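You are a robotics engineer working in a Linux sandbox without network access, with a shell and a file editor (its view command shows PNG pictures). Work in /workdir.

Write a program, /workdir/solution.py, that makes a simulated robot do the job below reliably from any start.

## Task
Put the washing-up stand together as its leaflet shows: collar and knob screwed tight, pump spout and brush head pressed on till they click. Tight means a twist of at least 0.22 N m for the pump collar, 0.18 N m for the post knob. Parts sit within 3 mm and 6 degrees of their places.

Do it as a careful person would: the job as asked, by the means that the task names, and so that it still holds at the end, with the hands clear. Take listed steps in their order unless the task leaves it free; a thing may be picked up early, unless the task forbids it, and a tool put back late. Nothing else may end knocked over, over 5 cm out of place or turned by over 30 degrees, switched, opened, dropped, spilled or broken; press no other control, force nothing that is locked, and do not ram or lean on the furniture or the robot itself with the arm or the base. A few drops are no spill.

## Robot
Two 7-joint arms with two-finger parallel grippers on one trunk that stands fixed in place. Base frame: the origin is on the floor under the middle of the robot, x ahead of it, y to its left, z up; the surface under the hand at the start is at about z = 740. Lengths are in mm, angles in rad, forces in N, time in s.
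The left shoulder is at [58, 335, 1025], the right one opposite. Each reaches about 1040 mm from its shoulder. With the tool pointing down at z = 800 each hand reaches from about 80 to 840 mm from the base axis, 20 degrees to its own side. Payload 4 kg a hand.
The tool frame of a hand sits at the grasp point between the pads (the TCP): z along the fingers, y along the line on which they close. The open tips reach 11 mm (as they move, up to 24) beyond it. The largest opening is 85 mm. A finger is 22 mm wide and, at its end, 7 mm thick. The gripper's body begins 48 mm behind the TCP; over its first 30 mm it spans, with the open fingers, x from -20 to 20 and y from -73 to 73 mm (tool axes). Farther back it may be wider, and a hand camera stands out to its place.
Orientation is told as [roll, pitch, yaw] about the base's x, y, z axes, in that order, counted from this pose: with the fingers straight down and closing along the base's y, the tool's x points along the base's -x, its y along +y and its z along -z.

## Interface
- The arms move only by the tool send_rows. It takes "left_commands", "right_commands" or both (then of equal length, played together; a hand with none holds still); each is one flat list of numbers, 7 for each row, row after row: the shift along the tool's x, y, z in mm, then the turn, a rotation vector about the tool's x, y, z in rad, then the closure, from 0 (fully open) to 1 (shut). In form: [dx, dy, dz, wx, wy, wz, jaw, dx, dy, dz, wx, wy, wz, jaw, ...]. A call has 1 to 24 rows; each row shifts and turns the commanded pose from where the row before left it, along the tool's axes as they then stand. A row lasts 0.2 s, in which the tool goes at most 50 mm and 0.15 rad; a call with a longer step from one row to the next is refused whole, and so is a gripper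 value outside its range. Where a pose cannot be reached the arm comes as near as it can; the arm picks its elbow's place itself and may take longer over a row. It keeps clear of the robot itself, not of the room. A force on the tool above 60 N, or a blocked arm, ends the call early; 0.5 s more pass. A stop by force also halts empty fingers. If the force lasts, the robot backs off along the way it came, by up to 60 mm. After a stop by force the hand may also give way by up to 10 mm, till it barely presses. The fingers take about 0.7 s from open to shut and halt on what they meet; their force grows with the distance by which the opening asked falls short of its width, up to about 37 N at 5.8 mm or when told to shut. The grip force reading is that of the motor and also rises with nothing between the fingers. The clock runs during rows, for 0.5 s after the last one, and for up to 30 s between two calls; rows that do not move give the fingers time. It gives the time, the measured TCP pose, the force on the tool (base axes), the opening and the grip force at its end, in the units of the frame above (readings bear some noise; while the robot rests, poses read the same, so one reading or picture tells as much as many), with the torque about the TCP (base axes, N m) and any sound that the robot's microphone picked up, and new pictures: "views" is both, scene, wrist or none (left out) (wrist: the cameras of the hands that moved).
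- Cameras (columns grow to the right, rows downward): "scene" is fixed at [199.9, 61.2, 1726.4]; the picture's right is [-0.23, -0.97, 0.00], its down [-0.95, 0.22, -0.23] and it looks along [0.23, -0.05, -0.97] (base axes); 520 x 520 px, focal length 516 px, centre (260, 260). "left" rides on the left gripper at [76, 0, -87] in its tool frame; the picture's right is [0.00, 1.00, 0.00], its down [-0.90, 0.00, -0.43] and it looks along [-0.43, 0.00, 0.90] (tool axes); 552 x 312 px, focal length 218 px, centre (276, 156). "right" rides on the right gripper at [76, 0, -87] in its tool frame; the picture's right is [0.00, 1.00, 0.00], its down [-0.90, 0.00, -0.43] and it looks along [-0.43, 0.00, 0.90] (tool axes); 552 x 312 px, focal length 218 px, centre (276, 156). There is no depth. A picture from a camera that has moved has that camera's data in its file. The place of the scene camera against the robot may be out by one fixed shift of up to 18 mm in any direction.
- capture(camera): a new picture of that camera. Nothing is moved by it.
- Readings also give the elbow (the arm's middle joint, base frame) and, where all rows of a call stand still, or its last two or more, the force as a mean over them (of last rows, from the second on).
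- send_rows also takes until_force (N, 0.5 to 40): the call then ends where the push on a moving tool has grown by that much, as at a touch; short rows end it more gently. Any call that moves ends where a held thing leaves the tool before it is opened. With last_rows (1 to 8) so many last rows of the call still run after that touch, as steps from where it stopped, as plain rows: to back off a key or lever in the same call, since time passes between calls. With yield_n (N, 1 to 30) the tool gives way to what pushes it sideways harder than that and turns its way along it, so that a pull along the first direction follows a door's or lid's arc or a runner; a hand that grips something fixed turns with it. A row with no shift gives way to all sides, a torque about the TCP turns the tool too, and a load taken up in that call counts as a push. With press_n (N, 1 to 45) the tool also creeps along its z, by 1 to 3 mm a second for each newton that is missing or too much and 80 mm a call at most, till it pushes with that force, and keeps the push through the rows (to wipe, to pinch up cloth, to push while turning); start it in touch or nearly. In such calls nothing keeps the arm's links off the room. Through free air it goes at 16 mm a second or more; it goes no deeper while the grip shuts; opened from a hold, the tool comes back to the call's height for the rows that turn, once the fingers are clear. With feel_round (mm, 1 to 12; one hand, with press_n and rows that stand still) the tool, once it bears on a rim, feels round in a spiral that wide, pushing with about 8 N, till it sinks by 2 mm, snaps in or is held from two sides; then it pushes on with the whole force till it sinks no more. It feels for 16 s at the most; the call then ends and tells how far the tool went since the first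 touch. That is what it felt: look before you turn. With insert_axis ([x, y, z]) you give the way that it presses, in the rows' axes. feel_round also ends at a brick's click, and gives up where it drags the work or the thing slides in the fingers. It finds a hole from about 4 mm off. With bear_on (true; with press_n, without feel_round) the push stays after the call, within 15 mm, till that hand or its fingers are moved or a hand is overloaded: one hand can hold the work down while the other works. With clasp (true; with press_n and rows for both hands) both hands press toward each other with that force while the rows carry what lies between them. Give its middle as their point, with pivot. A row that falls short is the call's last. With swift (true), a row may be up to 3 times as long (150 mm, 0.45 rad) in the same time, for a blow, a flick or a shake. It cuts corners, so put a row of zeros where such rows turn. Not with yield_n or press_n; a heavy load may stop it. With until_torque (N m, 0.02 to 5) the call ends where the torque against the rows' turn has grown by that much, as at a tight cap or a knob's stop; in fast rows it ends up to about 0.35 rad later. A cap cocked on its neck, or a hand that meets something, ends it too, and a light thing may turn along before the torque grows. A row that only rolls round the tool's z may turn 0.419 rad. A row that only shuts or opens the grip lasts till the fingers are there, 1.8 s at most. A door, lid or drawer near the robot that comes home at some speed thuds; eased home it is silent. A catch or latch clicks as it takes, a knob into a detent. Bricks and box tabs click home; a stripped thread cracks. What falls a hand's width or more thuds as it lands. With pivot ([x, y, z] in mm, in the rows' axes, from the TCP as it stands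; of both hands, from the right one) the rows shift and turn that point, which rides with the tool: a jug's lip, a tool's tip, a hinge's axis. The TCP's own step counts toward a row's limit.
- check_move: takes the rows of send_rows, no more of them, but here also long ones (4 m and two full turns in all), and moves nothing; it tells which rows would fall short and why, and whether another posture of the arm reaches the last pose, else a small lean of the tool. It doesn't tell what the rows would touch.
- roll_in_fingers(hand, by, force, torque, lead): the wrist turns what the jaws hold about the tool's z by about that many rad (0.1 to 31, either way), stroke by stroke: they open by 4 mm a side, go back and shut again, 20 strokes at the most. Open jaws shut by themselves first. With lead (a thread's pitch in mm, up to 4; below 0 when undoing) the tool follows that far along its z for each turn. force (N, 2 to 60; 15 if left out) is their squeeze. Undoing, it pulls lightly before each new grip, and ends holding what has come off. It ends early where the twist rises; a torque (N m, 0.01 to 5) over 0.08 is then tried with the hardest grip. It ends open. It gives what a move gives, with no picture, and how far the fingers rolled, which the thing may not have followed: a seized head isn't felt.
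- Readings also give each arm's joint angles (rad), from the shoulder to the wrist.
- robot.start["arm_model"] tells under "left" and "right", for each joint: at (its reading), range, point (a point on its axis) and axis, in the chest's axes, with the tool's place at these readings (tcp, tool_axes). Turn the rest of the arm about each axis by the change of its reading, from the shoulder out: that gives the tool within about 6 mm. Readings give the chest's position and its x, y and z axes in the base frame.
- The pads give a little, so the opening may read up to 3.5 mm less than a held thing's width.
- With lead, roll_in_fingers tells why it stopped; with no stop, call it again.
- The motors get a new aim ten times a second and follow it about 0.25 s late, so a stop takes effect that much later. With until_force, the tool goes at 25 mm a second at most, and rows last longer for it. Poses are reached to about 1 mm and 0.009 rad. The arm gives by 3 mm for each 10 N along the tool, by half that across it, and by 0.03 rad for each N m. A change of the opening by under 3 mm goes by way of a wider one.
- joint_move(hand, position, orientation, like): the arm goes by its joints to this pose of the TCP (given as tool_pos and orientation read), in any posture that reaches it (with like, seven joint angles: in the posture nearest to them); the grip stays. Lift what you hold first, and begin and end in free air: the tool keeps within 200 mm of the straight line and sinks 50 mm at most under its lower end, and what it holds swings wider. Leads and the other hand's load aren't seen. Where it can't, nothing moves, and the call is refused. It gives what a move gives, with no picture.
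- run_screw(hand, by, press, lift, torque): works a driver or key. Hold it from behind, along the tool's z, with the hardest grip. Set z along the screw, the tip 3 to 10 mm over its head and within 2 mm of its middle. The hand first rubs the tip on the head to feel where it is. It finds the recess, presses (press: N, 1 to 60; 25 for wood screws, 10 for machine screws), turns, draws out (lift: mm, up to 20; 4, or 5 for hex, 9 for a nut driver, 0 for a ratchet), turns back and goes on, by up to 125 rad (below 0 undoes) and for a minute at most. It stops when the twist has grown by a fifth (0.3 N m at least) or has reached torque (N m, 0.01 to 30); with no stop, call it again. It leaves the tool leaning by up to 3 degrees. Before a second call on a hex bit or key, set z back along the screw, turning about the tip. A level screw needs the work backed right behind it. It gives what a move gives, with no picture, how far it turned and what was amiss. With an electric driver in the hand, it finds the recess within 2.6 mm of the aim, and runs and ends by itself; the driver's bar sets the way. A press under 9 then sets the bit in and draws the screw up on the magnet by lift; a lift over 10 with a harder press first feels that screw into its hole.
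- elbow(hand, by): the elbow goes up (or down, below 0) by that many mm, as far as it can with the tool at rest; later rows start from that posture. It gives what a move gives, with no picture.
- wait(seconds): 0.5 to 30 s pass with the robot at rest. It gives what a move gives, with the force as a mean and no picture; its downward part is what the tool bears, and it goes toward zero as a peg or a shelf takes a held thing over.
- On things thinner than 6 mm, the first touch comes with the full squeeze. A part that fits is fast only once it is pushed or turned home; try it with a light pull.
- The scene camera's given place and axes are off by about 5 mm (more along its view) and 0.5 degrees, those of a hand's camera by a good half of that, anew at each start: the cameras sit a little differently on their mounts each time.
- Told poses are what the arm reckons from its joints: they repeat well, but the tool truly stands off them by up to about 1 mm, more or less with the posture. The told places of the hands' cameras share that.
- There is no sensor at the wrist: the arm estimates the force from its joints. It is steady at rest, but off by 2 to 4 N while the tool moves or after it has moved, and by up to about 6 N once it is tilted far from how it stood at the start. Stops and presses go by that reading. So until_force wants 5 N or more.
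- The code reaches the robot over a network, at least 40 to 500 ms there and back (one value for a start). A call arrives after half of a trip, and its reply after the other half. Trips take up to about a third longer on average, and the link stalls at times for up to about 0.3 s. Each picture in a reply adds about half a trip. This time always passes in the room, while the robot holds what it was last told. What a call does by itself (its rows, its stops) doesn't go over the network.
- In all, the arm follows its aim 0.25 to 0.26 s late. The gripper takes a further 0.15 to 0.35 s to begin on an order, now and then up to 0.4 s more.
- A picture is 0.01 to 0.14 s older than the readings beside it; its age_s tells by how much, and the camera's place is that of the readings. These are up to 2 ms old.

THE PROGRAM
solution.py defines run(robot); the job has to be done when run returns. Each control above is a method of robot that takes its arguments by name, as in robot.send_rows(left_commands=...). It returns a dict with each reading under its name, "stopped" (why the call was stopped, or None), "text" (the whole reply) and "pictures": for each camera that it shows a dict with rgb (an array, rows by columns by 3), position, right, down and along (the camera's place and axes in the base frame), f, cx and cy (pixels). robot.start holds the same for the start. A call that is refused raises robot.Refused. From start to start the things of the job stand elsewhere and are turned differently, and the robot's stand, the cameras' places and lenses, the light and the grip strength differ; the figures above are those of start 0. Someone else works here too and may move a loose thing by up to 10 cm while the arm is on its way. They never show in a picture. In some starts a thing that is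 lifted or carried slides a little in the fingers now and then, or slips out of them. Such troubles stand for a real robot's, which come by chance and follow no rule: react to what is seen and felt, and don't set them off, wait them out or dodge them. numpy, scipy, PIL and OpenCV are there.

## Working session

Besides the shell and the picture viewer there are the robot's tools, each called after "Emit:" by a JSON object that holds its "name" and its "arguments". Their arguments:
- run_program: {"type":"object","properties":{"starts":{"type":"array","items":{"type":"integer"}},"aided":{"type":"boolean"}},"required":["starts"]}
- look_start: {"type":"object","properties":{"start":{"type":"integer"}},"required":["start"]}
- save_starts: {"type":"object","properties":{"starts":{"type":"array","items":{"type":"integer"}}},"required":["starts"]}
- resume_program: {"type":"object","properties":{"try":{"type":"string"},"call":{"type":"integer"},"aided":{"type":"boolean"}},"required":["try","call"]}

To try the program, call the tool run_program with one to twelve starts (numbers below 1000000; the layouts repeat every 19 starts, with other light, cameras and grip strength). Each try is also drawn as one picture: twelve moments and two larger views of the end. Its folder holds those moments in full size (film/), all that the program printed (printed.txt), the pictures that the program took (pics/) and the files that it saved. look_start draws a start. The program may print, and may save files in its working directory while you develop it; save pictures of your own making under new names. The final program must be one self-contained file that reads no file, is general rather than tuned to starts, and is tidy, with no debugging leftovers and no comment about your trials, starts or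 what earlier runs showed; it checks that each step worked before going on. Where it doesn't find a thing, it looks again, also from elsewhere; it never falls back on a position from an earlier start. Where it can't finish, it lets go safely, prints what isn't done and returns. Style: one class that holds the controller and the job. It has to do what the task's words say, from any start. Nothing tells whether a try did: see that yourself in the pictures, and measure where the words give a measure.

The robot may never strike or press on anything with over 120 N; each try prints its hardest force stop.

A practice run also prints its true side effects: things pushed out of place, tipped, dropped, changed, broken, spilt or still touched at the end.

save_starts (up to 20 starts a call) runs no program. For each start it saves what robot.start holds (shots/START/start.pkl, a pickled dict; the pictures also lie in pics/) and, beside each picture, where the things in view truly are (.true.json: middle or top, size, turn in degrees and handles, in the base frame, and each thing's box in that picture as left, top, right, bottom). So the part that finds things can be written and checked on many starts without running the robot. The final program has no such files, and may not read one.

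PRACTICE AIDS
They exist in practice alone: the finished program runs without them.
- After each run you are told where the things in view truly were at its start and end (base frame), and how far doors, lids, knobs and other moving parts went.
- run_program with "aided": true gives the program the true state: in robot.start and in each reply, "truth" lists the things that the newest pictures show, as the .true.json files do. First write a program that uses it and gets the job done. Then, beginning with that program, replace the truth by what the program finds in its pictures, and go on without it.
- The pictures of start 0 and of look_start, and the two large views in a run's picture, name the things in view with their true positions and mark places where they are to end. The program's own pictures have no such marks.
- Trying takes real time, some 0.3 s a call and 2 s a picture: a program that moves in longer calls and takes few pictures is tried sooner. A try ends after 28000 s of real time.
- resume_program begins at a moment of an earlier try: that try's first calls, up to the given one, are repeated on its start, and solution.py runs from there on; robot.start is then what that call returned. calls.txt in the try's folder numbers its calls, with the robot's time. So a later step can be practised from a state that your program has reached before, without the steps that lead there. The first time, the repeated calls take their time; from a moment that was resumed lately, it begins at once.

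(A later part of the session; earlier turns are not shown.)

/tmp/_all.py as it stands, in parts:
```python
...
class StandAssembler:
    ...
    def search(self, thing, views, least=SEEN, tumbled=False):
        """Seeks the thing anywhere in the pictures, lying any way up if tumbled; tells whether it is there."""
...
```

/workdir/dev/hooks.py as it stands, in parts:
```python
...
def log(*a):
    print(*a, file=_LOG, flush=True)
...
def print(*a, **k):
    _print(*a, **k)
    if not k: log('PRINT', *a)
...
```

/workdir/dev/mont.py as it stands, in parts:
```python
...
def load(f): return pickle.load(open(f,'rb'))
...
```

```bash
cd /workdir && for r in 022_start59 022_start61 022_start58; do echo == $r; awk '/^take knob/{p=1} p' runs/$r/log.txt | grep -E 'roll_in|press knob|held knob|in_place|NOT IN|measure knob' | cut -c1-330 | tr -s ' ' | head -30; done
```

```text
== 022_start59
measure knob True [174, 175] 0.72[-0.1 -0. 0.1] at [453.2 346.3 749.6] y-13.1 l0.0 | err [0.2 0.3 0.6] y-172.0 l0
measure knob* True [176] 0.77[-0.3 -0.1 -0. ] at [453.1 346.7 749.6] y-13.1 l0.1 | err [-0.9 -0.3 -0.4] y-173.0 l0
held knob [ 0.03 -0.11 17.16] [-0. -0.06 0.08] force 28.4
measure knob* True [177, 178] 0.82[-0.2 -0.1 -0. ] 0.82[-0.4 -0. 0.3] at [517.7 79.6 971.4] y-88.8 l0.3 | err [-0.3 0.6 0.4] y111.0 l0
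press knob [8. 2.1] {} left [ 1.07 -0.09 5.84] F [-0.8, -0.4, 8.0]
 #788 1791s roll_in_fingers l by=0.3 force=60 lead=2 torque=0.243 | 518.6 78.5 957.6 | -0.1 0.1 74.0 F 0 0 0 Tz -0.02 g 40.9 j3 -0.0 el 227 fingers rolled: 0.297 strokes: 1
 #791 1805s roll_in_fingers l by=2.1080000000000005 force=60 lead=2 torque=0.243 | 517.7 79.0 956.9 | 0.2 0.0 98.5 F 1 0 0 Tz -0.07 g 40.9 j3 -0.1 el 239 fingers rolled: 2.112 strokes: 2
 #793 1818s roll_in_fingers l by=2.223 force=60 lead=2 torque=0.243 | 518.2 77.9 956.5 | -0.1 0.1 92.0 F 1 0 -1 Tz -0.09 g 40.9 j3 -0.3 el 257 fingers rolled: 2.217 strokes: 2
 #795 1832s roll_in_fingers l by=2.277 force=60 lead=2 torque=0.243 | 518.6 78.6 955.7 | 0.0 -0.4 89.0 F 0 1 0 Tz -0.04 g 40.3 j3 -0.4 el 265 fingers rolled: 2.269 strokes: 2
 #797 1846s roll_in_fingers l by=2.2940000000000005 force=60 lead=2 torque=0.243 | 517.3 78.7 955.4 | 0.0 0.3 88.2 F -1 1 1 Tz -0.01 g 40.9 j3 -0.4 el 269 fingers rolled: 2.286 strokes: 2
 #799 1860s roll_in_fingers l by=2.301 force=60 lead=2 torque=0.243 | 517.6 78.0 955.1 | -0.1 0.0 87.6 F 0 1 0 Tz 0.08 g 40.9 j3 -0.4 el 268 fingers rolled: 2.304 strokes: 2
 #801 1874s roll_in_fingers l by=2.301 force=60 lead=2 torque=0.243 | 517.6 77.9 954.5 | 0.2 -0.2 87.6 F -1 0 0 Tz -0.15 g 40.3 j3 -0.4 el 268 fingers rolled: 2.304 strokes: 2
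 #803 1887s roll_in_fingers l by=2.3050000000000006 force=60 lead=2 torque=0.243 | 517.9 78.3 953.5 | 0.0 -0.1 87.3 F 0 0 -1 Tz -0.05 g 40.9 j3 -0.4 el 270 fingers rolled: 2.304 strokes: 2
 #805 1901s roll_in_fingers l by=2.3070000000000004 force=60 lead=2 torque=0.243 | 517.9 78.7 954.4 | 0.1 0.1 87.2 F 0 1 0 Tz -0.02 g 40.9 j3 -0.4 el 271 fingers rolled: 2.304 strokes: 2
 #807 1914s roll_in_fingers l by=2.3150000000000004 force=60 lead=2 torque=0.243 | 517.3 78.9 953.9 | -0.2 0.2 87.1 F 0 0 0 Tz -0.02 g 40.9 j3 -0.4 el 272 fingers rolled: 2.321 strokes: 2
 #809 1928s roll_in_fingers l by=2.3150000000000004 force=60 lead=2 torque=0.243 | 517.8 77.5 954.0 | 0.2 -0.1 86.7 F 0 1 0 Tz -0.04 g 40.9 j3 -0.4 el 270 fingers rolled: 2.321 strokes: 2
 #811 1942s roll_in_fingers l by=2.3210000000000006 force=60 lead=2 torque=0.243 | 517.8 77.8 953.5 | -0.1 0.0 86.6 F 0 0 0 Tz -0.08 g 40.3 j3 -0.4 el 272 fingers rolled: 2.321 strokes: 2
 #813 1956s roll_in_fingers l by=2.3120000000000003 force=60 lead=2 torque=0.243 | 517.3 77.7 953.7 | -0.3 -0.1 87.1 F 0 1 -1 Tz -0.07 g 40.9 j3 -0.4 el 271 fingers rolled: 2.304 strokes: 2
 #815 1969s roll_in_fingers l by=2.3100000000000005 force=60 lead=2 torque=0.243 | 518.0 78.6 953.9 | 0.3 0.0 87.1 F 0 0 0 Tz 0.01 g 40.9 j3 -0.4 el 272 fingers rolled: 2.304 strokes: 2
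 #817 1983s roll_in_fingers l by=2.3120000000000003 force=60 lead=2 torque=0.243 | 517.3 78.0 953.2 | -0.1 0.0 86.8 F -1 0 -1 Tz -0.02 g 40.9 j3 -0.4 el 272 fingers rolled: 2.304 strokes: 2
 #819 1997s roll_in_fingers l by=2.319 force=60 lead=2 torque=0.243 | 518.0 77.7 954.5 | 0.0 -0.1 86.7 F -1 1 0 Tz 0.06 g 40.9 j3 -0.4 el 271 fingers rolled: 2.321 strokes: 2
 #821 2011s roll_in_fingers l by=2.3150000000000004 force=60 lead=2 torque=0.243 | 518.3 78.2 953.7 | -0.1 -0.1 86.8 F 0 0 -1 Tz -0.05 g 40.3 j3 -0.4 el 272 fingers rolled: 2.321 strokes: 2
 #823 2025s roll_in_fingers l by=2.317 force=60 lead=2 torque=0.243 | 518.6 78.9 953.6 | 0.0 0.1 86.6 F -1 0 -1 Tz -0.08 g 40.9 j3 -0.4 el 273 fingers rolled: 2.321 strokes: 2
measure knob True [179, 180] 0.76[-0.4 0.2 0. ] 0.76[-0.1 0.2 0.5] at [517.8 77.9 937.5] y-88.9 l0.0 | err [-0.2 -0.1 0.5] y84.0 l0
measure knob True [179, 180] 0.76[-0.4 0.2 0. ] at [517.8 77.9 937.5] y-88.9 l0.0 | err [-0.2 -0.1 0.5] y84.0 l0
in_place knob [-0.2 -0.4 0. ] [0. 0. 0.]
== 022_start61
measure knob True [271, 272] 0.63[-0.5 -0.1 0.1] at [ 413.5 -172.9 749.6] y-9.3 l0.0 | err [-0.5 0.1 0.6] y-75.0 l0
measure knob* True [273] 0.79[-0. 0.1 0. ] at [ 413.3 -173.2 749.6] y-9.3 l0.0 | err [ 0.3 0.8 -0.4] y-75.0 l0
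held knob [-0.63 0.06 17.06] [ 0. -0.11 -0.2 ] force 27.8
measure knob* True [274, 275] 0.65[-2.3 0.1 -0. ] 0.75[-0.5 0.1 -2.5] at [570.6 35.9 974. ] y-74.9 l0.8 | err [ 0.6 1.9 -1. ] y-136.0 l0
press knob [8. 2.1] {} left [ 0.39 -0.04 5.37] F [1.2, 0.9, 8.8]
 #1120 2516s roll_in_fingers l by=0.3 force=60 lead=2 torque=0.243 | 571.4 34.4 954.5 | 0.6 -0.6 72.6 F -1 0 -1 Tz 0.07 g 40.5 j3 -0.3 el 221 fingers rolled: 0.297 strokes: 1
 #1123 2530s roll_in_fingers l by=2.2730000000000006 force=60 lead=2 torque=0.243 | 571.0 37.3 953.8 | -0.1 -0.2 88.0 F 1 1 0 Tz 0.14 g 40.5 j3 -0.3 el 227 fingers rolled: 2.269 strokes: 2
 #1125 2544s roll_in_fingers l by=2.2940000000000005 force=60 lead=2 torque=0.243 | 571.3 35.2 953.7 | 0.1 0.0 87.2 F 2 0 0 Tz 0.13 g 40.5 j3 -0.3 el 228 fingers rolled: 2.286 strokes: 2
 #1127 2557s roll_in_fingers l by=2.3 force=60 lead=2 torque=0.243 | 571.3 36.1 953.3 | -0.1 -0.1 86.3 F 1 0 0 Tz 0.09 g 40.7 j3 -0.3 el 229 fingers rolled: 2.304 strokes: 2
 #1129 2571s roll_in_fingers l by=2.303 force=60 lead=2 torque=0.243 | 571.3 35.7 952.6 | 0.1 0.2 86.6 F 1 0 0 Tz 0.19 g 40.5 j3 -0.3 el 231 fingers rolled: 2.304 strokes: 2
 #1131 2585s roll_in_fingers l by=2.3050000000000006 force=60 lead=2 torque=0.243 | 571.2 35.8 951.8 | 0.1 -0.1 86.4 F 0 0 0 Tz 0.05 g 40.7 j3 -0.3 el 230 fingers rolled: 2.304 strokes: 2
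 #1133 2599s roll_in_fingers l by=2.3080000000000007 force=60 lead=2 torque=0.243 | 571.1 36.7 951.4 | -0.2 0.3 86.0 F 1 0 -1 Tz 0.02 g 40.5 j3 -0.3 el 233 fingers rolled: 2.304 strokes: 2
 #1135 2623s roll_in_fingers l by=2.3120000000000003 force=60 lead=2 torque=0.243 | 571.3 36.0 951.6 | 0.0 0.4 167.2 F 2 2 1 Tz 0.15 g 39.6 j3 -0.0 el 197 fingers rolled: 1.623 strokes: 2 stopped: the twist at the wrist rose to the torque asked for
 #1137 2632s roll_in_fingers l by=0.8 force=60 lead=2 torque=0.288 | 571.2 36.1 952.0 | 0.0 0.0 172.6 F -1 1 -1 Tz 0.0 g 40.7 j3 -0.0 el 194 fingers rolled: 0.803 strokes: 1
 #1139 2641s roll_in_fingers l by=0.8 force=60 lead=2 torque=0.288 | 571.4 36.2 951.4 | -0.1 0.0 172.6 F -1 0 0 Tz 0.08 g 40.5 j3 -0.0 el 194 fingers rolled: 0.803 strokes: 1
 #1141 2650s roll_in_fingers l by=0.8 force=60 lead=2 torque=0.288 | 571.2 36.2 952.2 | 0.1 0.1 172.8 F 0 1 0 Tz 0.12 g 40.7 j3 -0.0 el 195 fingers rolled: 0.803 strokes: 1
 #1143 2658s roll_in_fingers l by=0.8 force=60 lead=2 torque=0.288 | 571.1 36.0 951.8 | -0.1 -0.2 172.7 F 3 1 0 Tz 0.08 g 39.6 j3 -0.0 el 194 fingers rolled: 0.803 strokes: 1
 #1145 2667s roll_in_fingers l by=0.8 force=60 lead=2 torque=0.288 | 571.0 35.9 951.7 | 0.0 -0.1 172.3 F 0 -1 0 Tz 0.17 g 40.7 j3 -0.0 el 195 fingers rolled: 0.803 strokes: 1
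 #1147 2676s roll_in_fingers l by=0.8 force=60 lead=2 torque=0.288 | 571.0 36.0 951.6 | 0.0 0.0 172.9 F 1 -1 0 Tz 0.24 g 39.6 j3 -0.0 el 195 fingers rolled: 0.803 strokes: 1
 #1149 2685s roll_in_fingers l by=0.8 force=60 lead=2 torque=0.288 | 571.0 36.0 951.7 | 0.1 0.1 172.4 F 2 1 0 Tz 0.16 g 40.7 j3 -0.0 el 196 fingers rolled: 0.803 strokes: 1
 #1151 2694s roll_in_fingers l by=0.8 force=60 lead=2 torque=0.288 | 570.7 35.9 951.9 | -0.2 -0.1 172.5 F 2 -1 -2 Tz 0.06 g 40.5 j3 -0.0 el 195 fingers rolled: 0.803 strokes: 1
 #1153 2702s roll_in_fingers l by=0.8 force=60 lead=2 torque=0.288 | 571.4 36.4 951.3 | 0.4 0.0 172.6 F 0 0 0 Tz 0.15 g 40.7 j3 -0.0 el 197 fingers rolled: 0.803 strokes: 1
 #1155 2711s roll_in_fingers l by=0.8 force=60 lead=2 torque=0.288 | 571.1 36.1 952.0 | -0.3 0.2 172.8 F 1 0 1 Tz 0.17 g 40.5 j3 -0.0 el 195 fingers rolled: 0.803 strokes: 1
 #1157 2719s roll_in_fingers l by=0.8 force=60 lead=2 torque=0.288 | 571.5 35.9 951.8 | 0.2 0.1 172.6 F 1 0 -1 Tz 0.04 g 40.7 j3 -0.0 el 196 fingers rolled: 0.803 strokes: 1
 #1159 2728s roll_in_fingers l by=0.8 force=60 lead=2 torque=0.288 | 571.3 35.8 951.5 | -0.2 0.0 172.3 F 1 2 0 Tz 0.03 g 40.5 j3 -0.0 el 195 fingers rolled: 0.803 strokes: 1
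 #1161 2737s roll_in_fingers l by=0.8 force=60 lead=2 torque=0.288 | 571.6 36.1 951.9 | 0.1 0.0 172.5 F 0 1 1 Tz 0.07 g 40.7 j3 -0.0 el 196 fingers rolled: 0.803 strokes: 1
 #1163 2746s roll_in_fingers l by=0.8 force=60 lead=2 torque=0.288 | 571.2 36.1 951.7 | -0.2 0.0 172.6 F 1 1 -2 Tz 0.05 g 40.5 j3 -0.0 el 195 fingers rolled: 0.803 strokes: 1
 #1165 2755s roll_in_fingers l by=0.8 force=60 lead=2 torque=0.288 | 571.2 35.9 952.0 | 0.0 0.0 172.7 F 1 0 0 Tz -0.02 g 40.7 j3 -0.0 el 196 fingers rolled: 0.803 strokes: 1
 #1167 2763s roll_in_fingers l by=0.8 force=60 lead=2 torque=0.288 | 571.2 36.3 951.5 | 0.0 0.1 172.6 F 3 0 -1 Tz 0.03 g 40.7 j3 -0.0 el 197 fingers rolled: 0.803 strokes: 1
 #1169 2772s roll_in_fingers l by=0.8 force=60 lead=2 torque=0.288 | 571.1 35.6 952.2 | 0.0 -0.3 172.7 F 1 -1 1 Tz 0.08 g 40.7 j3 -0.0 el 196 fingers rolled: 0.803 strokes: 1
== 022_start58
measure knob True [131, 132] 0.89[-0.1 0.1 0. ] at [ 237.2 -175.4 749.5] y18.1 l0.0 | err [-0.8 -0.4 0.5] y-158.0 l0
measure knob* True [133] 0.85[0.1 0. 0. ] at [ 237.3 -175.5 749.5] y18.1 l0.1 | err [-0.7 -0.5 -0.5] y-157.0 l0
held knob [ 0.42 0.05 16.17] [0. 0.11 0.27] force 36.2
measure knob* True [134, 135] 0.81[-0. 0. 0.] 0.84[-1. 0. 1.6] at [429.8 77.8 971.3] y-69.7 l0.1 | err [-0.2 0.8 0.3] y115.0 l0
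press knob [8. 2.1] {} left [ 0.11 -0.14 5.93] F [-0.3, 0.1, 6.1]
 #614 1230s roll_in_fingers l by=0.3 force=60 lead=2 torque=0.243 | 430.1 77.3 958.5 | -0.1 -0.2 64.0 F -2 -1 0 Tz 0.23 g 40.8 j3 -0.1 el 249 fingers rolled: 0.297 strokes: 1
 #617 1244s roll_in_fingers l by=2.167 force=60 lead=2 torque=0.243 | 430.1 78.0 957.8 | -0.1 0.0 89.4 F 0 1 0 Tz 0.09 g 40.8 j3 -0.2 el 261 fingers rolled: 2.164 strokes: 2
 #619 1257s roll_in_fingers l by=2.282 force=60 lead=2 torque=0.243 | 428.7 78.7 957.2 | 0.2 -0.4 83.3 F -2 -1 0 Tz -0.01 g 40.8 j3 -0.4 el 275 fingers rolled: 2.286 strokes: 2
 #621 1270s roll_in_fingers l by=2.3240000000000007 force=60 lead=2 torque=0.243 | 429.4 77.7 956.8 | 0.0 0.2 80.6 F -1 -1 0 Tz 0.11 g 40.5 j3 -0.4 el 283 fingers rolled: 2.321 strokes: 2
 #623 1284s roll_in_fingers l by=2.3470000000000004 force=60 lead=2 torque=0.243 | 430.6 78.2 956.0 | 0.0 0.0 79.4 F -1 -1 0 Tz 0.16 g 40.8 j3 -0.5 el 284 fingers rolled: 2.339 strokes: 2
 #625 1298s roll_in_fingers l by=2.341 force=60 lead=2 torque=0.243 | 429.6 77.5 955.6 | 0.1 0.1 79.7 F -2 -1 0 Tz 0.08 g 40.8 j3 -0.5 el 284 fingers rolled: 2.339 strokes: 2
 #627 1312s roll_in_fingers l by=2.3500000000000005 force=60 lead=2 torque=0.243 | 429.5 77.3 954.6 | -0.1 0.1 79.3 F 0 0 -1 Tz 0.14 g 40.5 j3 -0.5 el 285 fingers rolled: 2.356 strokes: 2
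 #629 1325s roll_in_fingers l by=2.3500000000000005 force=60 lead=2 torque=0.243 | 429.0 78.3 954.3 | -0.3 -0.2 79.1 F 0 0 -1 Tz 0.02 g 40.8 j3 -0.5 el 285 fingers rolled: 2.356 strokes: 2
 #631 1339s roll_in_fingers l by=2.3520000000000003 force=60 lead=2 torque=0.243 | 430.4 77.3 953.3 | 0.1 0.1 79.5 F -2 -1 -1 Tz 0.01 g 40.5 j3 -0.5 el 285 fingers rolled: 2.356 strokes: 2
 #633 1353s roll_in_fingers l by=2.357 force=60 lead=2 torque=0.243 | 430.2 77.4 952.3 | -0.1 -0.1 78.5 F 0 0 0 Tz 0.09 g 40.8 j3 -0.5 el 286 fingers rolled: 2.356 strokes: 2
 #635 1366s roll_in_fingers l by=2.359 force=60 lead=2 torque=0.243 | 430.4 78.0 953.5 | 0.2 -0.1 79.1 F 0 0 0 Tz 0.19 g 40.5 j3 -0.5 el 286 fingers rolled: 2.356 strokes: 2
 #637 1380s roll_in_fingers l by=2.348 force=60 lead=2 torque=0.243 | 430.3 78.1 952.7 | 0.0 0.0 79.1 F -1 0 1 Tz 0.03 g 40.8 j3 -0.5 el 286 fingers rolled: 2.339 strokes: 2
 #639 1394s roll_in_fingers l by=2.3500000000000005 force=60 lead=2 torque=0.243 | 429.7 78.5 953.0 | -0.1 0.1 79.5 F -1 0 0 Tz 0.07 g 39.5 j3 -0.5 el 287 fingers rolled: 2.356 strokes: 2
 #641 1408s roll_in_fingers l by=2.3550000000000004 force=60 lead=2 torque=0.243 | 430.2 77.0 952.2 | -0.1 0.0 78.7 F -1 0 -1 Tz 0.12 g 40.8 j3 -0.5 el 286 fingers rolled: 2.356 strokes: 2
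 #643 1421s roll_in_fingers l by=2.357 force=60 lead=2 torque=0.243 | 430.7 77.3 953.8 | 0.1 -0.1 78.9 F -1 0 0 Tz 0.0 g 39.5 j3 -0.5 el 286 fingers rolled: 2.356 strokes: 2
 #645 1435s roll_in_fingers l by=2.3500000000000005 force=60 lead=2 torque=0.243 | 429.9 78.1 952.8 | 0.2 0.1 79.4 F 0 -2 0 Tz 0.07 g 40.8 j3 -0.5 el 287 fingers rolled: 2.356 strokes: 2
 #647 1448s roll_in_fingers l by=2.357 force=60 lead=2 torque=0.243 | 430.3 77.2 952.4 | -0.2 -0.1 78.8 F -1 -2 0 Tz 0.03 g 39.5 j3 -0.5 el 287 fingers rolled: 2.356 strokes: 2
 #649 1468s roll_in_fingers l by=2.3500000000000005 force=60 lead=2 torque=0.243 | 430.7 77.7 953.4 | 0.1 -0.2 -170.9 F -2 0 0 Tz 0.3 g 40.8 j3 -0.0 el 243 fingers rolled: 0.192 strokes: 2 stopped: the twist at the wrist rose to the torque asked for
measure knob True [136, 137] 0.63[-0.6 0.4 0. ] 0.65[0.1 0.6 0.7] at [430. 77.4 937.5] y-69.4 l0.0 | err [0. 0.4 0.5] y97.0 l0
measure knob True [136, 137] 0.63[-0.6 0.4 0. ] at [430. 77.4 937.5] y-69.4 l0.0 | err [0. 0.4 0.5] y97.0 l0
in_place knob [-0.6 -0.4 0. ] [ 0. -0. 0.]
```

```bash
cd /workdir && ls runs/022_start58 | grep -v '^v[0-9]' ; cat runs/022_start58/printed.txt | tail -40; tail -5 runs/022_start58/calls.txt; python3 - <<'P'
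import pickle
d=pickle.load(open('/workdir/runs/022_start58/v137.pkl','rb'))
for k,v in d['T'].items(): print(k,v)
P
```

```text
calls.txt
cp_bar.pkl
cp_collar.pkl
cp_flask.pkl
cp_grid.pkl
cp_handle.pkl
cp_head.pkl
cp_insert.pkl
cp_knob.pkl
cp_post.pkl
cp_pot.pkl
cp_spout.pkl
film
film.png
log.txt
pics
printed.txt
solution.py
The stand is assembled.
654 1473.8 s capture
655 1475.6 s send_rows
656 1476.7 s wait
657 1476.8 s capture
658 1482.4 s send_rows
stand base {'name': 'stand base', 'centre': [466.0, 72.0, 753.0], 'size': [250.0, 120.0, 26.0], 'yaw': 81.0, 'tilt': 0, 'foot_top_z': [740.0, 766.0]}
soap flask {'name': 'soap flask', 'centre': [464.0, -14.0, 799.0], 'size': [52.0, 52.0, 94.0], 'yaw': -9.0, 'tilt': 0, 'foot_top_z': [752.0, 846.0]}
pump insert {'name': 'pump insert', 'centre': [464.0, -14.0, 822.0], 'size': [28.0, 28.0, 108.0], 'yaw': 168.0, 'tilt': 0, 'foot_top_z': [768.0, 876.0]}
sponge grid {'name': 'sponge grid', 'centre': [490.0, 68.0, 768.0], 'size': [72.0, 48.0, 16.0], 'yaw': 81.0, 'tilt': 0, 'foot_top_z': [760.0, 776.0]}
brush pot {'name': 'brush pot', 'centre': [494.0, 153.0, 773.0], 'size': [46.0, 46.0, 42.0], 'yaw': 139.0, 'tilt': 0, 'foot_top_z': [752.0, 794.0]}
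brush handle {'name': 'brush handle', 'centre': [494.0, 153.0, 820.0], 'size': [30.0, 30.0, 121.0], 'yaw': -162.0, 'tilt': 0, 'foot_top_z': [760.0, 881.0]}
square post {'name': 'square post', 'centre': [430.0, 77.0, 843.0], 'size': [16.0, 16.0, 194.0], 'yaw': -10.0, 'tilt': 0, 'foot_top_z': [746.0, 940.0]}
cloth bar {'name': 'cloth bar', 'centre': [430.0, 77.0, 929.0], 'size': [150.0, 22.0, 26.0], 'yaw': 79.0, 'tilt': 0, 'foot_top_z': [916.0, 942.0]}
pump collar {'name': 'pump collar', 'centre': [464.0, -14.0, 844.0], 'size': [39.0, 39.0, 16.0], 'yaw': 25.0, 'tilt': 0, 'foot_top_z': [836.0, 852.0]}
pump spout {'name': 'pump spout', 'centre': [475.0, -15.0, 876.0], 'size': [24.0, 48.0, 24.0], 'yaw': 81.0, 'tilt': 0, 'foot_top_z': [864.0, 888.0]}
brush head {'name': 'brush head', 'centre': [494.0, 153.0, 888.0], 'size': [43.0, 43.0, 36.0], 'yaw': 20.0, 'tilt': 0, 'foot_top_z': [870.0, 906.0]}
post knob {'name': 'post knob', 'centre': [430.0, 77.0, 937.0], 'size': [27.0, 27.0, 19.0], 'yaw': 97.0, 'tilt': 0, 'foot_top_z': [928.0, 947.0]}
packing block {'name': 'packing block', 'centre': [541.0, -150.0, 775.0], 'size': [104.0, 48.0, 70.0], 'yaw': -102.0, 'tilt': 0, 'foot_top_z': [740.0, 810.0]}
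link piece {'name': 'link piece', 'centre': [545.0, -295.0, 747.0], 'size': [28.0, 18.0, 14.0], 'yaw': -90.0, 'tilt': 0, 'foot_top_z': [740.0, 754.0]}
stand leaflet {'name': 'stand leaflet', 'centre': [751.0, 9.0, 873.0], 'size': [420.0, 193.0, 265.0], 'yaw': -105.0, 'tilt': 0, 'foot_top_z': [740.0, 1005.0]}
power block {'name': 'power block', 'centre': [615.0, -297.0, 751.0], 'size': [41.0, 28.0, 22.0], 'yaw': -90.0, 'tilt': 0, 'foot_top_z': [740.0, 762.0]}
lamp module {'name': 'lamp module', 'centre': [615.0, -398.0, 751.0], 'size': [99.0, 28.0, 21.0], 'yaw': -90.0, 'tilt': 0, 'foot_top_z': [740.0, 761.0]}
```

```bash
cd /workdir && cat > dev/scr.py <<'P'
import sys,re,glob
for r in sys.argv[1:]:
  for d in sorted(glob.glob(f'/workdir/runs/{r}*')):
    L=open(d+'/log.txt').read().split('\n'); cur=None; out={}
    for l in L:
        m=re.match(r'held (collar|knob).*force (\S+)',l)
        if m: cur=m[1]; out[cur]=[f'F{m[2]}']
        if 'roll_in_fingers' in l and cur:
            z=float(l.split('|')[1].split()[2]); by=float(re.search(r'by=(\S+)',l)[1]); ro=float(re.search(r'rolled: (\S+)',l)[1])
            out[cur].append(f'{z%100:.1f}'+(f'T({ro:.1f})' if 'twist' in l else '') + ('!'+l.split('stopped:')[1][:40] if 'stopped' in l and 'twist' not in l else ''))
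    for k,v in out.items(): print(d.split('/')[-1],k,' '.join(v[:24]))
P
python3 dev/scr.py 018 019 022
```

```text
019_start38 collar F32.5 66.3 65.5 64.6 64.2 63.0 62.0 61.3 60.7 59.7T(1.7) 60.8T(0.2)
019_start38 knob F32.9 55.3 54.6 53.7 54.8 53.9 54.4 53.3 55.0 53.7 55.4 54.8 53.7 54.7 53.7 54.4 53.6 55.0T(1.7)
019_start41 collar F38.2 66.3 66.0 65.0 64.6 63.7 63.0 61.9 61.4 60.7T(1.6) 61.6T(0.2)
019_start41 knob F38.9 56.3 55.6 55.9 55.0 55.1 54.0 53.8 53.0 54.4 53.8 53.1 53.9 53.0 54.4 53.5 53.8 53.2 53.9T(0.7)
019_start45 collar F26.1 65.9 65.0 64.5 63.7 62.2 62.0 60.7 59.7 61.3T(1.7) 61.1T(0.3)
019_start45 knob F25.4 57.3 56.9 56.2 55.4 54.5 54.2 54.0 52.8 54.8 54.4 54.0 53.1 53.9 53.4 53.5 53.1 53.8 53.2T(1.0)
019_start46 collar F27.5 69.0 67.3 67.1 65.8 65.7 64.1 63.6 63.1 61.9T(1.7) 62.0T(0.0)
019_start46 knob F28.3 54.8 54.5 53.8 53.3 53.8 52.9 54.5 54.0 53.0 54.0 53.4 53.3 53.9 53.3 53.9 53.2 53.4 54.0T(0.4)
019_start47 collar F24.6 67.1 66.3 65.6 65.1 64.1 63.3 62.7 61.4 61.0T(1.7) 61.2T(0.5)
019_start47 knob F25.1 56.7 57.3 56.5 56.2 56.0 55.7 55.3 54.6 54.2 53.9 53.3 53.7 53.2 53.6 52.3 54.9 54.0 53.7T(0.6)
019_start49 collar F42.4 65.0 64.8 64.3 63.1 62.1 61.1 60.7 60.1 62.3T(1.6) 62.8T(0.0)
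019_start49 knob F42.4 56.0 55.4 55.0 55.5 54.7 54.5 53.6 52.8 53.7 53.6 53.1 52.9 54.3 53.5 52.8 53.9 53.0 53.1T(0.8)
019_start50 collar F33.0 66.2 65.0 64.7 64.3 63.3 62.8 61.9 60.6 60.3T(1.6) 61.6T(0.0)
019_start50 knob F33.2 57.5 57.6 57.0 56.4 56.0 55.4 54.7 54.1 53.6 53.5 52.5 54.0 53.8 53.3 53.7 53.1 53.6 53.8T(0.7)
019_start51 collar F32.9 65.8 64.4 64.0 62.7 62.1 60.6 60.2 59.3 61.2T(0.4) 61.6T(0.0)
019_start52 collar F32.1 65.5 64.3 63.5 62.8 61.9 60.6 59.8 60.4 60.1T(0.7) 61.3T(0.2)
019_start52 knob F32.2 57.6 57.4 56.7 56.4 55.4 54.7 54.1 53.7 53.5 54.3 53.9 53.6 53.7 53.6 53.7 52.9 54.9 54.8T(0.9)
019_start53 collar F19.9
019_start56 collar F37.9 65.4 65.4 64.9 63.8 63.2 62.6 61.8 60.9 60.2T(1.6) 61.7T(0.0)
019_start56 knob F38.9 53.9 53.5 54.3 53.2 54.5 53.4 54.3 53.2 54.7 54.0 53.5 54.6 53.0 55.5 55.0 54.3 53.6 54.4T(0.4)
022_start57 knob F32.5 58.1 57.8 56.8 56.6 55.7 54.9 55.2 54.3 53.7 53.2 52.7 54.2 53.1 53.9 53.8 53.0 54.3 53.3T(0.6)
022_start58 collar F36.5 65.4 64.7 64.3 63.5 62.5 61.8 60.6 59.5 61.3 61.9T(0.3) 61.8T(0.0)
022_start58 knob F36.2 58.5 57.8 57.2 56.8 56.0 55.6 54.6 54.3 53.3 52.3 53.5 52.7 53.0 52.2 53.8 52.8 52.4 53.4T(0.2)
022_start59 collar F28.3 67.2 66.2 65.3 64.5 63.5 63.2 62.1 61.5 60.9T(1.6) 61.9T(0.2)
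022_start59 knob F28.4 57.6 56.9 56.5 55.7 55.4 55.1 54.5 53.5 54.4 53.9 54.0 53.5 53.7 53.9 53.2 54.5 53.7 53.6
022_start60 collar F44.6 68.7 68.0 66.8 66.1 65.9 65.4 64.2 63.2 62.9T(1.6) 63.3T(0.0)
022_start61 collar F28.0
022_start61 knob F27.8 54.5 53.8 53.7 53.3 52.6 51.8 51.4 51.6T(1.6) 52.0 51.4 52.2 51.8 51.7 51.6 51.7 51.9 51.3 52.0 51.8 51.5 51.9 51.7 52.0
022_start62 collar F29.9 69.6 69.1 67.5 67.0 66.2 65.6 64.5 63.7 62.6 62.5T(1.2) 63.1T(0.0)
022_start62 knob F29.8 56.1 56.3 55.9 54.9 54.6 53.7 53.3 52.1 53.7 53.0 54.0 53.4 53.0 53.4 52.6 54.1 53.5 53.1T(0.6)
022_start63 collar F31.4 66.2 64.7 63.8 63.2 62.6 61.3 60.8 60.3 60.5 61.3T(0.0) 61.5T(0.2)
022_start64 knob F41.2 57.4 57.3 56.2 56.0 55.6 55.5 54.0 54.0 53.4 54.1 53.7 53.5 53.8 53.0 54.5 54.2 53.7
022_start65 collar F32.0 67.4 66.7 66.0 65.4 64.8 63.9 62.8 62.2 61.9T(1.2) 62.1T(0.0)
022_start65 knob F31.9 59.3 59.2 58.1 57.6 57.1 56.6 55.5 54.8 54.3 53.3 53.6 52.7 54.4 53.8 53.3 53.0 53.9 53.9T(0.4)
022_start66 collar F26.8 66.0 65.1 64.8 63.9 63.0 61.9 61.5 60.1 60.4T(1.7) 60.7T(0.5)
022_start70 collar F29.6 64.3 63.4 62.5 61.8 61.2 60.1 59.2 60.7 60.3T(1.6) 60.7T(0.2)
022_start75 collar F20.7 66.2 65.8 64.6 63.4 62.9 62.0 61.6 60.5 61.6T(1.7) 61.3 61.6T(0.0)
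022_start75 knob F20.6 58.9 58.9 58.7 57.2 56.7 56.4 55.4 55.1 54.4 53.7 53.2 53.8 53.1 53.5 53.8 53.7 53.1 53.8T(0.7)
```

```bash
cd /workdir && cat > dev/fin.py <<'P'
import sys,re,glob,pickle
w=lambda a,p:(a+p/2)%p-p/2
for r in sys.argv[1:]:
  for d in sorted(glob.glob(f'/workdir/runs/{r}*')):
    o=[]
    for f in (d+'/cp_bar.pkl',sorted(glob.glob(d+'/v*.pkl'))[-1]):
      try: T=pickle.load(open(f,'rb'))['T']
      except Exception: continue
      b=T['stand base']['yaw']
      o.append(' '.join(f"{n.split()[1]} {w(T[n]['yaw']-b,p):.0f}/{T[n]['tilt']}" for n,p in (('square post',90),('cloth bar',180),('soap flask',90),('pump spout',360),('sponge grid',180))))
    print(d.split('/')[-1],' || '.join(o))
P
python3 dev/fin.py 018 019 022;  awk '/^take knob/{p=1} p' runs/022_start61/log.txt | grep -E 'roll_in|press knob|held knob|in_place|NOT IN|measure ' | cut -c1-230 | tr -s ' ' | tail -20
```

```text
018_start20 post 0/0 bar 0/0 flask -1/0 spout 0/0 grid 0/0 || post -3/0 bar -3/0 flask -1/0 spout 0/0 grid 0/0
018_start23 post -10/0 bar -44/0 flask -1/0 spout 1/0 grid -1/0
018_start25 post -9/0 bar 7/0 flask 0/0 spout 86/0 grid 0/0
018_start28 post 0/0 bar 5/0 flask 0/0 spout 3/0 grid 0/0
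019_start38 post 0/0 bar 1/0 flask 1/0 spout 0/0 grid 0/0 || post -1/0 bar -1/0 flask 1/0 spout 0/0 grid 0/0
019_start41 post 0/0 bar -1/0 flask 0/0 spout -1/0 grid 0/0 || post -1/0 bar -1/0 flask 0/0 spout -1/0 grid 0/0
019_start44 post -9/0 bar 7/0 flask 0/0 spout 86/0 grid 0/0
019_start45 post 0/0 bar 0/0 flask 1/0 spout -1/0 grid 0/180 || post -3/0 bar -3/0 flask 1/0 spout -1/0 grid 0/180
019_start46 post 0/0 bar 0/0 flask 1/0 spout -1/0 grid 0/0 || post -1/0 bar -1/0 flask 1/0 spout -1/0 grid 0/0
019_start47 post 0/0 bar 0/0 flask 1/0 spout -2/0 grid 0/0 || post 0/0 bar -1/0 flask 1/0 spout -2/0 grid 0/0
019_start49 post 0/0 bar 0/0 flask 1/0 spout 0/0 grid 0/0 || post 0/0 bar -1/0 flask 1/0 spout 0/0 grid 0/0
019_start50 post 0/0 bar 0/0 flask 1/0 spout 0/0 grid -1/0 || post -1/0 bar -2/0 flask 1/0 spout 0/0 grid -1/0
019_start51 post -9/0 bar -34/0 flask 0/0 spout -2/0 grid 0/0
019_start52 post 0/0 bar 0/0 flask 1/0 spout 0/0 grid 0/0 || post -2/0 bar -2/0 flask 1/0 spout 0/0 grid 0/0
019_start53 post 13/0 bar 11/0 flask 0/0 spout -144/0 grid 0/0
019_start56 post 0/0 bar 0/0 flask 1/0 spout 0/0 grid 0/0 || post 1/0 bar 0/0 flask 1/0 spout 0/0 grid 0/0
022_start57 post 0/0 bar 0/0 flask -37/90 spout 175/0 grid 0/0 || post 0/0 bar 0/0 flask -37/90 spout 175/0 grid 0/0
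022_start58 post 0/0 bar 0/0 flask 0/0 spout 0/0 grid 0/0 || post -1/0 bar -2/0 flask 0/0 spout 0/0 grid 0/0
022_start59 post 0/0 bar 0/0 flask 1/0 spout 0/0 grid 0/0 || post -1/0 bar -2/0 flask 1/0 spout 0/0 grid 0/0
022_start60 post 23/90 bar -20/0 flask 0/0 spout -1/0 grid 0/0
022_start61 post 0/0 bar 0/0 flask 0/0 spout -143/0 grid 0/0 || post -2/0 bar -6/0 flask 0/0 spout -143/0 grid 0/0
022_start62 post 0/0 bar 0/0 flask 1/0 spout 0/0 grid 0/0 || post -1/0 bar -2/0 flask 1/0 spout 0/0 grid 0/0
022_start63 post -14/0 bar 7/0 flask 2/0 spout 0/0 grid 0/0
022_start64 post 0/0 bar -1/0 flask -4/90 spout -172/0 grid 0/180 || post -3/0 bar -3/0 flask -4/90 spout -172/0 grid 0/180
022_start65 post 0/0 bar 0/0 flask 0/0 spout 0/0 grid 0/0 || post 0/0 bar -1/0 flask 0/0 spout 0/0 grid 0/0
022_start66 post 0/109 bar -1/0 flask 1/0 spout 100/180 grid 0/0
022_start70 post -20/0 bar -34/0 flask 1/0 spout -1/0 grid 0/0
022_start75 post 0/0 bar 0/0 flask 2/0 spout 0/0 grid 0/0 || post -1/0 bar -2/0 flask 2/0 spout 0/0 grid 0/0
 #1161 2737s roll_in_fingers l by=0.8 force=60 lead=2 torque=0.288 | 571.6 36.1 951.9 | 0.1 0.0 172.5 F 0 1 1 Tz 0.07 g 40.7 j3 -0.0 el 196 fingers rolled: 0.803 strokes: 1
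 #1163 2746s roll_in_fingers l by=0.8 force=60 lead=2 torque=0.288 | 571.2 36.1 951.7 | -0.2 0.0 172.6 F 1 1 -2 Tz 0.05 g 40.5 j3 -0.0 el 195 fingers rolled: 0.803 strokes: 1
 #1165 2755s roll_in_fingers l by=0.8 force=60 lead=2 torque=0.288 | 571.2 35.9 952.0 | 0.0 0.0 172.7 F 1 0 0 Tz -0.02 g 40.7 j3 -0.0 el 196 fingers rolled: 0.803 strokes: 1
 #1167 2763s roll_in_fingers l by=0.8 force=60 lead=2 torque=0.288 | 571.2 36.3 951.5 | 0.0 0.1 172.6 F 3 0 -1 Tz 0.03 g 40.7 j3 -0.0 el 197 fingers rolled: 0.803 strokes: 1
 #1169 2772s roll_in_fingers l by=0.8 force=60 lead=2 torque=0.288 | 571.1 35.6 952.2 | 0.0 -0.3 172.7 F 1 -1 1 Tz 0.08 g 40.7 j3 -0.0 el 196 fingers rolled: 0.803 strokes: 1
 #1171 2781s roll_in_fingers l by=0.8 force=60 lead=2 torque=0.288 | 571.0 35.9 951.8 | 0.3 -0.1 172.3 F 1 1 2 Tz 0.26 g 40.7 j3 -0.0 el 198 fingers rolled: 0.803 strokes: 1
 #1173 2790s roll_in_fingers l by=0.8 force=60 lead=2 torque=0.288 | 571.0 35.3 951.7 | -0.3 0.2 172.8 F 2 1 -2 Tz 0.14 g 40.7 j3 -0.0 el 195 fingers rolled: 0.803 strokes: 1
 #1175 2799s roll_in_fingers l by=0.8 force=60 lead=2 torque=0.288 | 571.3 36.3 951.5 | 0.0 0.2 172.6 F 2 0 -1 Tz 0.17 g 40.7 j3 -0.0 el 197 fingers rolled: 0.803 strokes: 1
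 #1177 2808s roll_in_fingers l by=0.8 force=60 lead=2 torque=0.288 | 571.2 36.2 951.8 | 0.1 -0.2 172.3 F -1 0 0 Tz 0.03 g 40.7 j3 -0.0 el 197 fingers rolled: 0.803 strokes: 1
 #1179 2817s roll_in_fingers l by=0.8 force=60 lead=2 torque=0.288 | 570.6 36.3 951.6 | 0.1 0.1 172.8 F 1 3 0 Tz -0.02 g 40.7 j3 -0.0 el 197 fingers rolled: 0.803 strokes: 1
 #1181 2826s roll_in_fingers l by=0.8 force=60 lead=2 torque=0.288 | 571.5 36.2 952.0 | 0.0 0.0 172.8 F 2 -2 -1 Tz 0.16 g 40.7 j3 -0.0 el 197 fingers rolled: 0.803 strokes: 1
 #1183 2834s roll_in_fingers l by=0.8 force=60 lead=2 torque=0.288 | 571.4 35.8 951.6 | -0.1 -0.1 172.4 F 2 0 0 Tz 0.09 g 40.7 j3 -0.0 el 196 fingers rolled: 0.803 strokes: 1
 #1185 2843s roll_in_fingers l by=0.8 force=60 lead=2 torque=0.288 | 571.2 36.0 951.6 | 0.0 0.1 172.7 F 3 -1 1 Tz 0.04 g 40.7 j3 -0.0 el 197 fingers rolled: 0.803 strokes: 1
 #1187 2851s roll_in_fingers l by=0.8 force=60 lead=2 torque=0.288 | 571.1 36.1 952.2 | 0.0 -0.1 172.7 F 0 1 1 Tz 0.14 g 40.7 j3 -0.0 el 197 fingers rolled: 0.803 strokes: 1
 #1189 2860s roll_in_fingers l by=0.8 force=60 lead=2 torque=0.288 | 571.4 36.3 951.9 | 0.2 0.0 172.4 F 1 0 1 Tz 0.21 g 40.7 j3 -0.0 el 198 fingers rolled: 0.803 strokes: 1
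measure base True [276, 277] 0.85[0.6 0.1 0. ] at [536.4 35.8 753. ] y-89.8 l0.0 | err [ 1.4 0.8 -0. ] y-90.0 l0
measure bar False [276, 277] 0.34[ 0.4 -0.1 -0. ] at [571.9 36.1 929. ] y90.4 l0.0 | err [ 0.9 1.1 -0. ] y84.0 l0
measure knob True [276, 277] 0.60[-0.6 -0.7 0. ] 0.61[ 0.3 -0.5 1.6] at [571.3 35.4 937.5] y-74.8 l0.0 | err [ 0.3 0.4 -0.5] y-105.0 l0
measure knob True [276, 277] 0.60[-0.6 -0.7 0. ] at [571.3 35.4 937.5] y-74.8 l0.0 | err [ 0.3 0.4 -0.5] y-105.0 l0
in_place knob [ 0.6 -0.8 0. ] [-0. 0. 0.]
```

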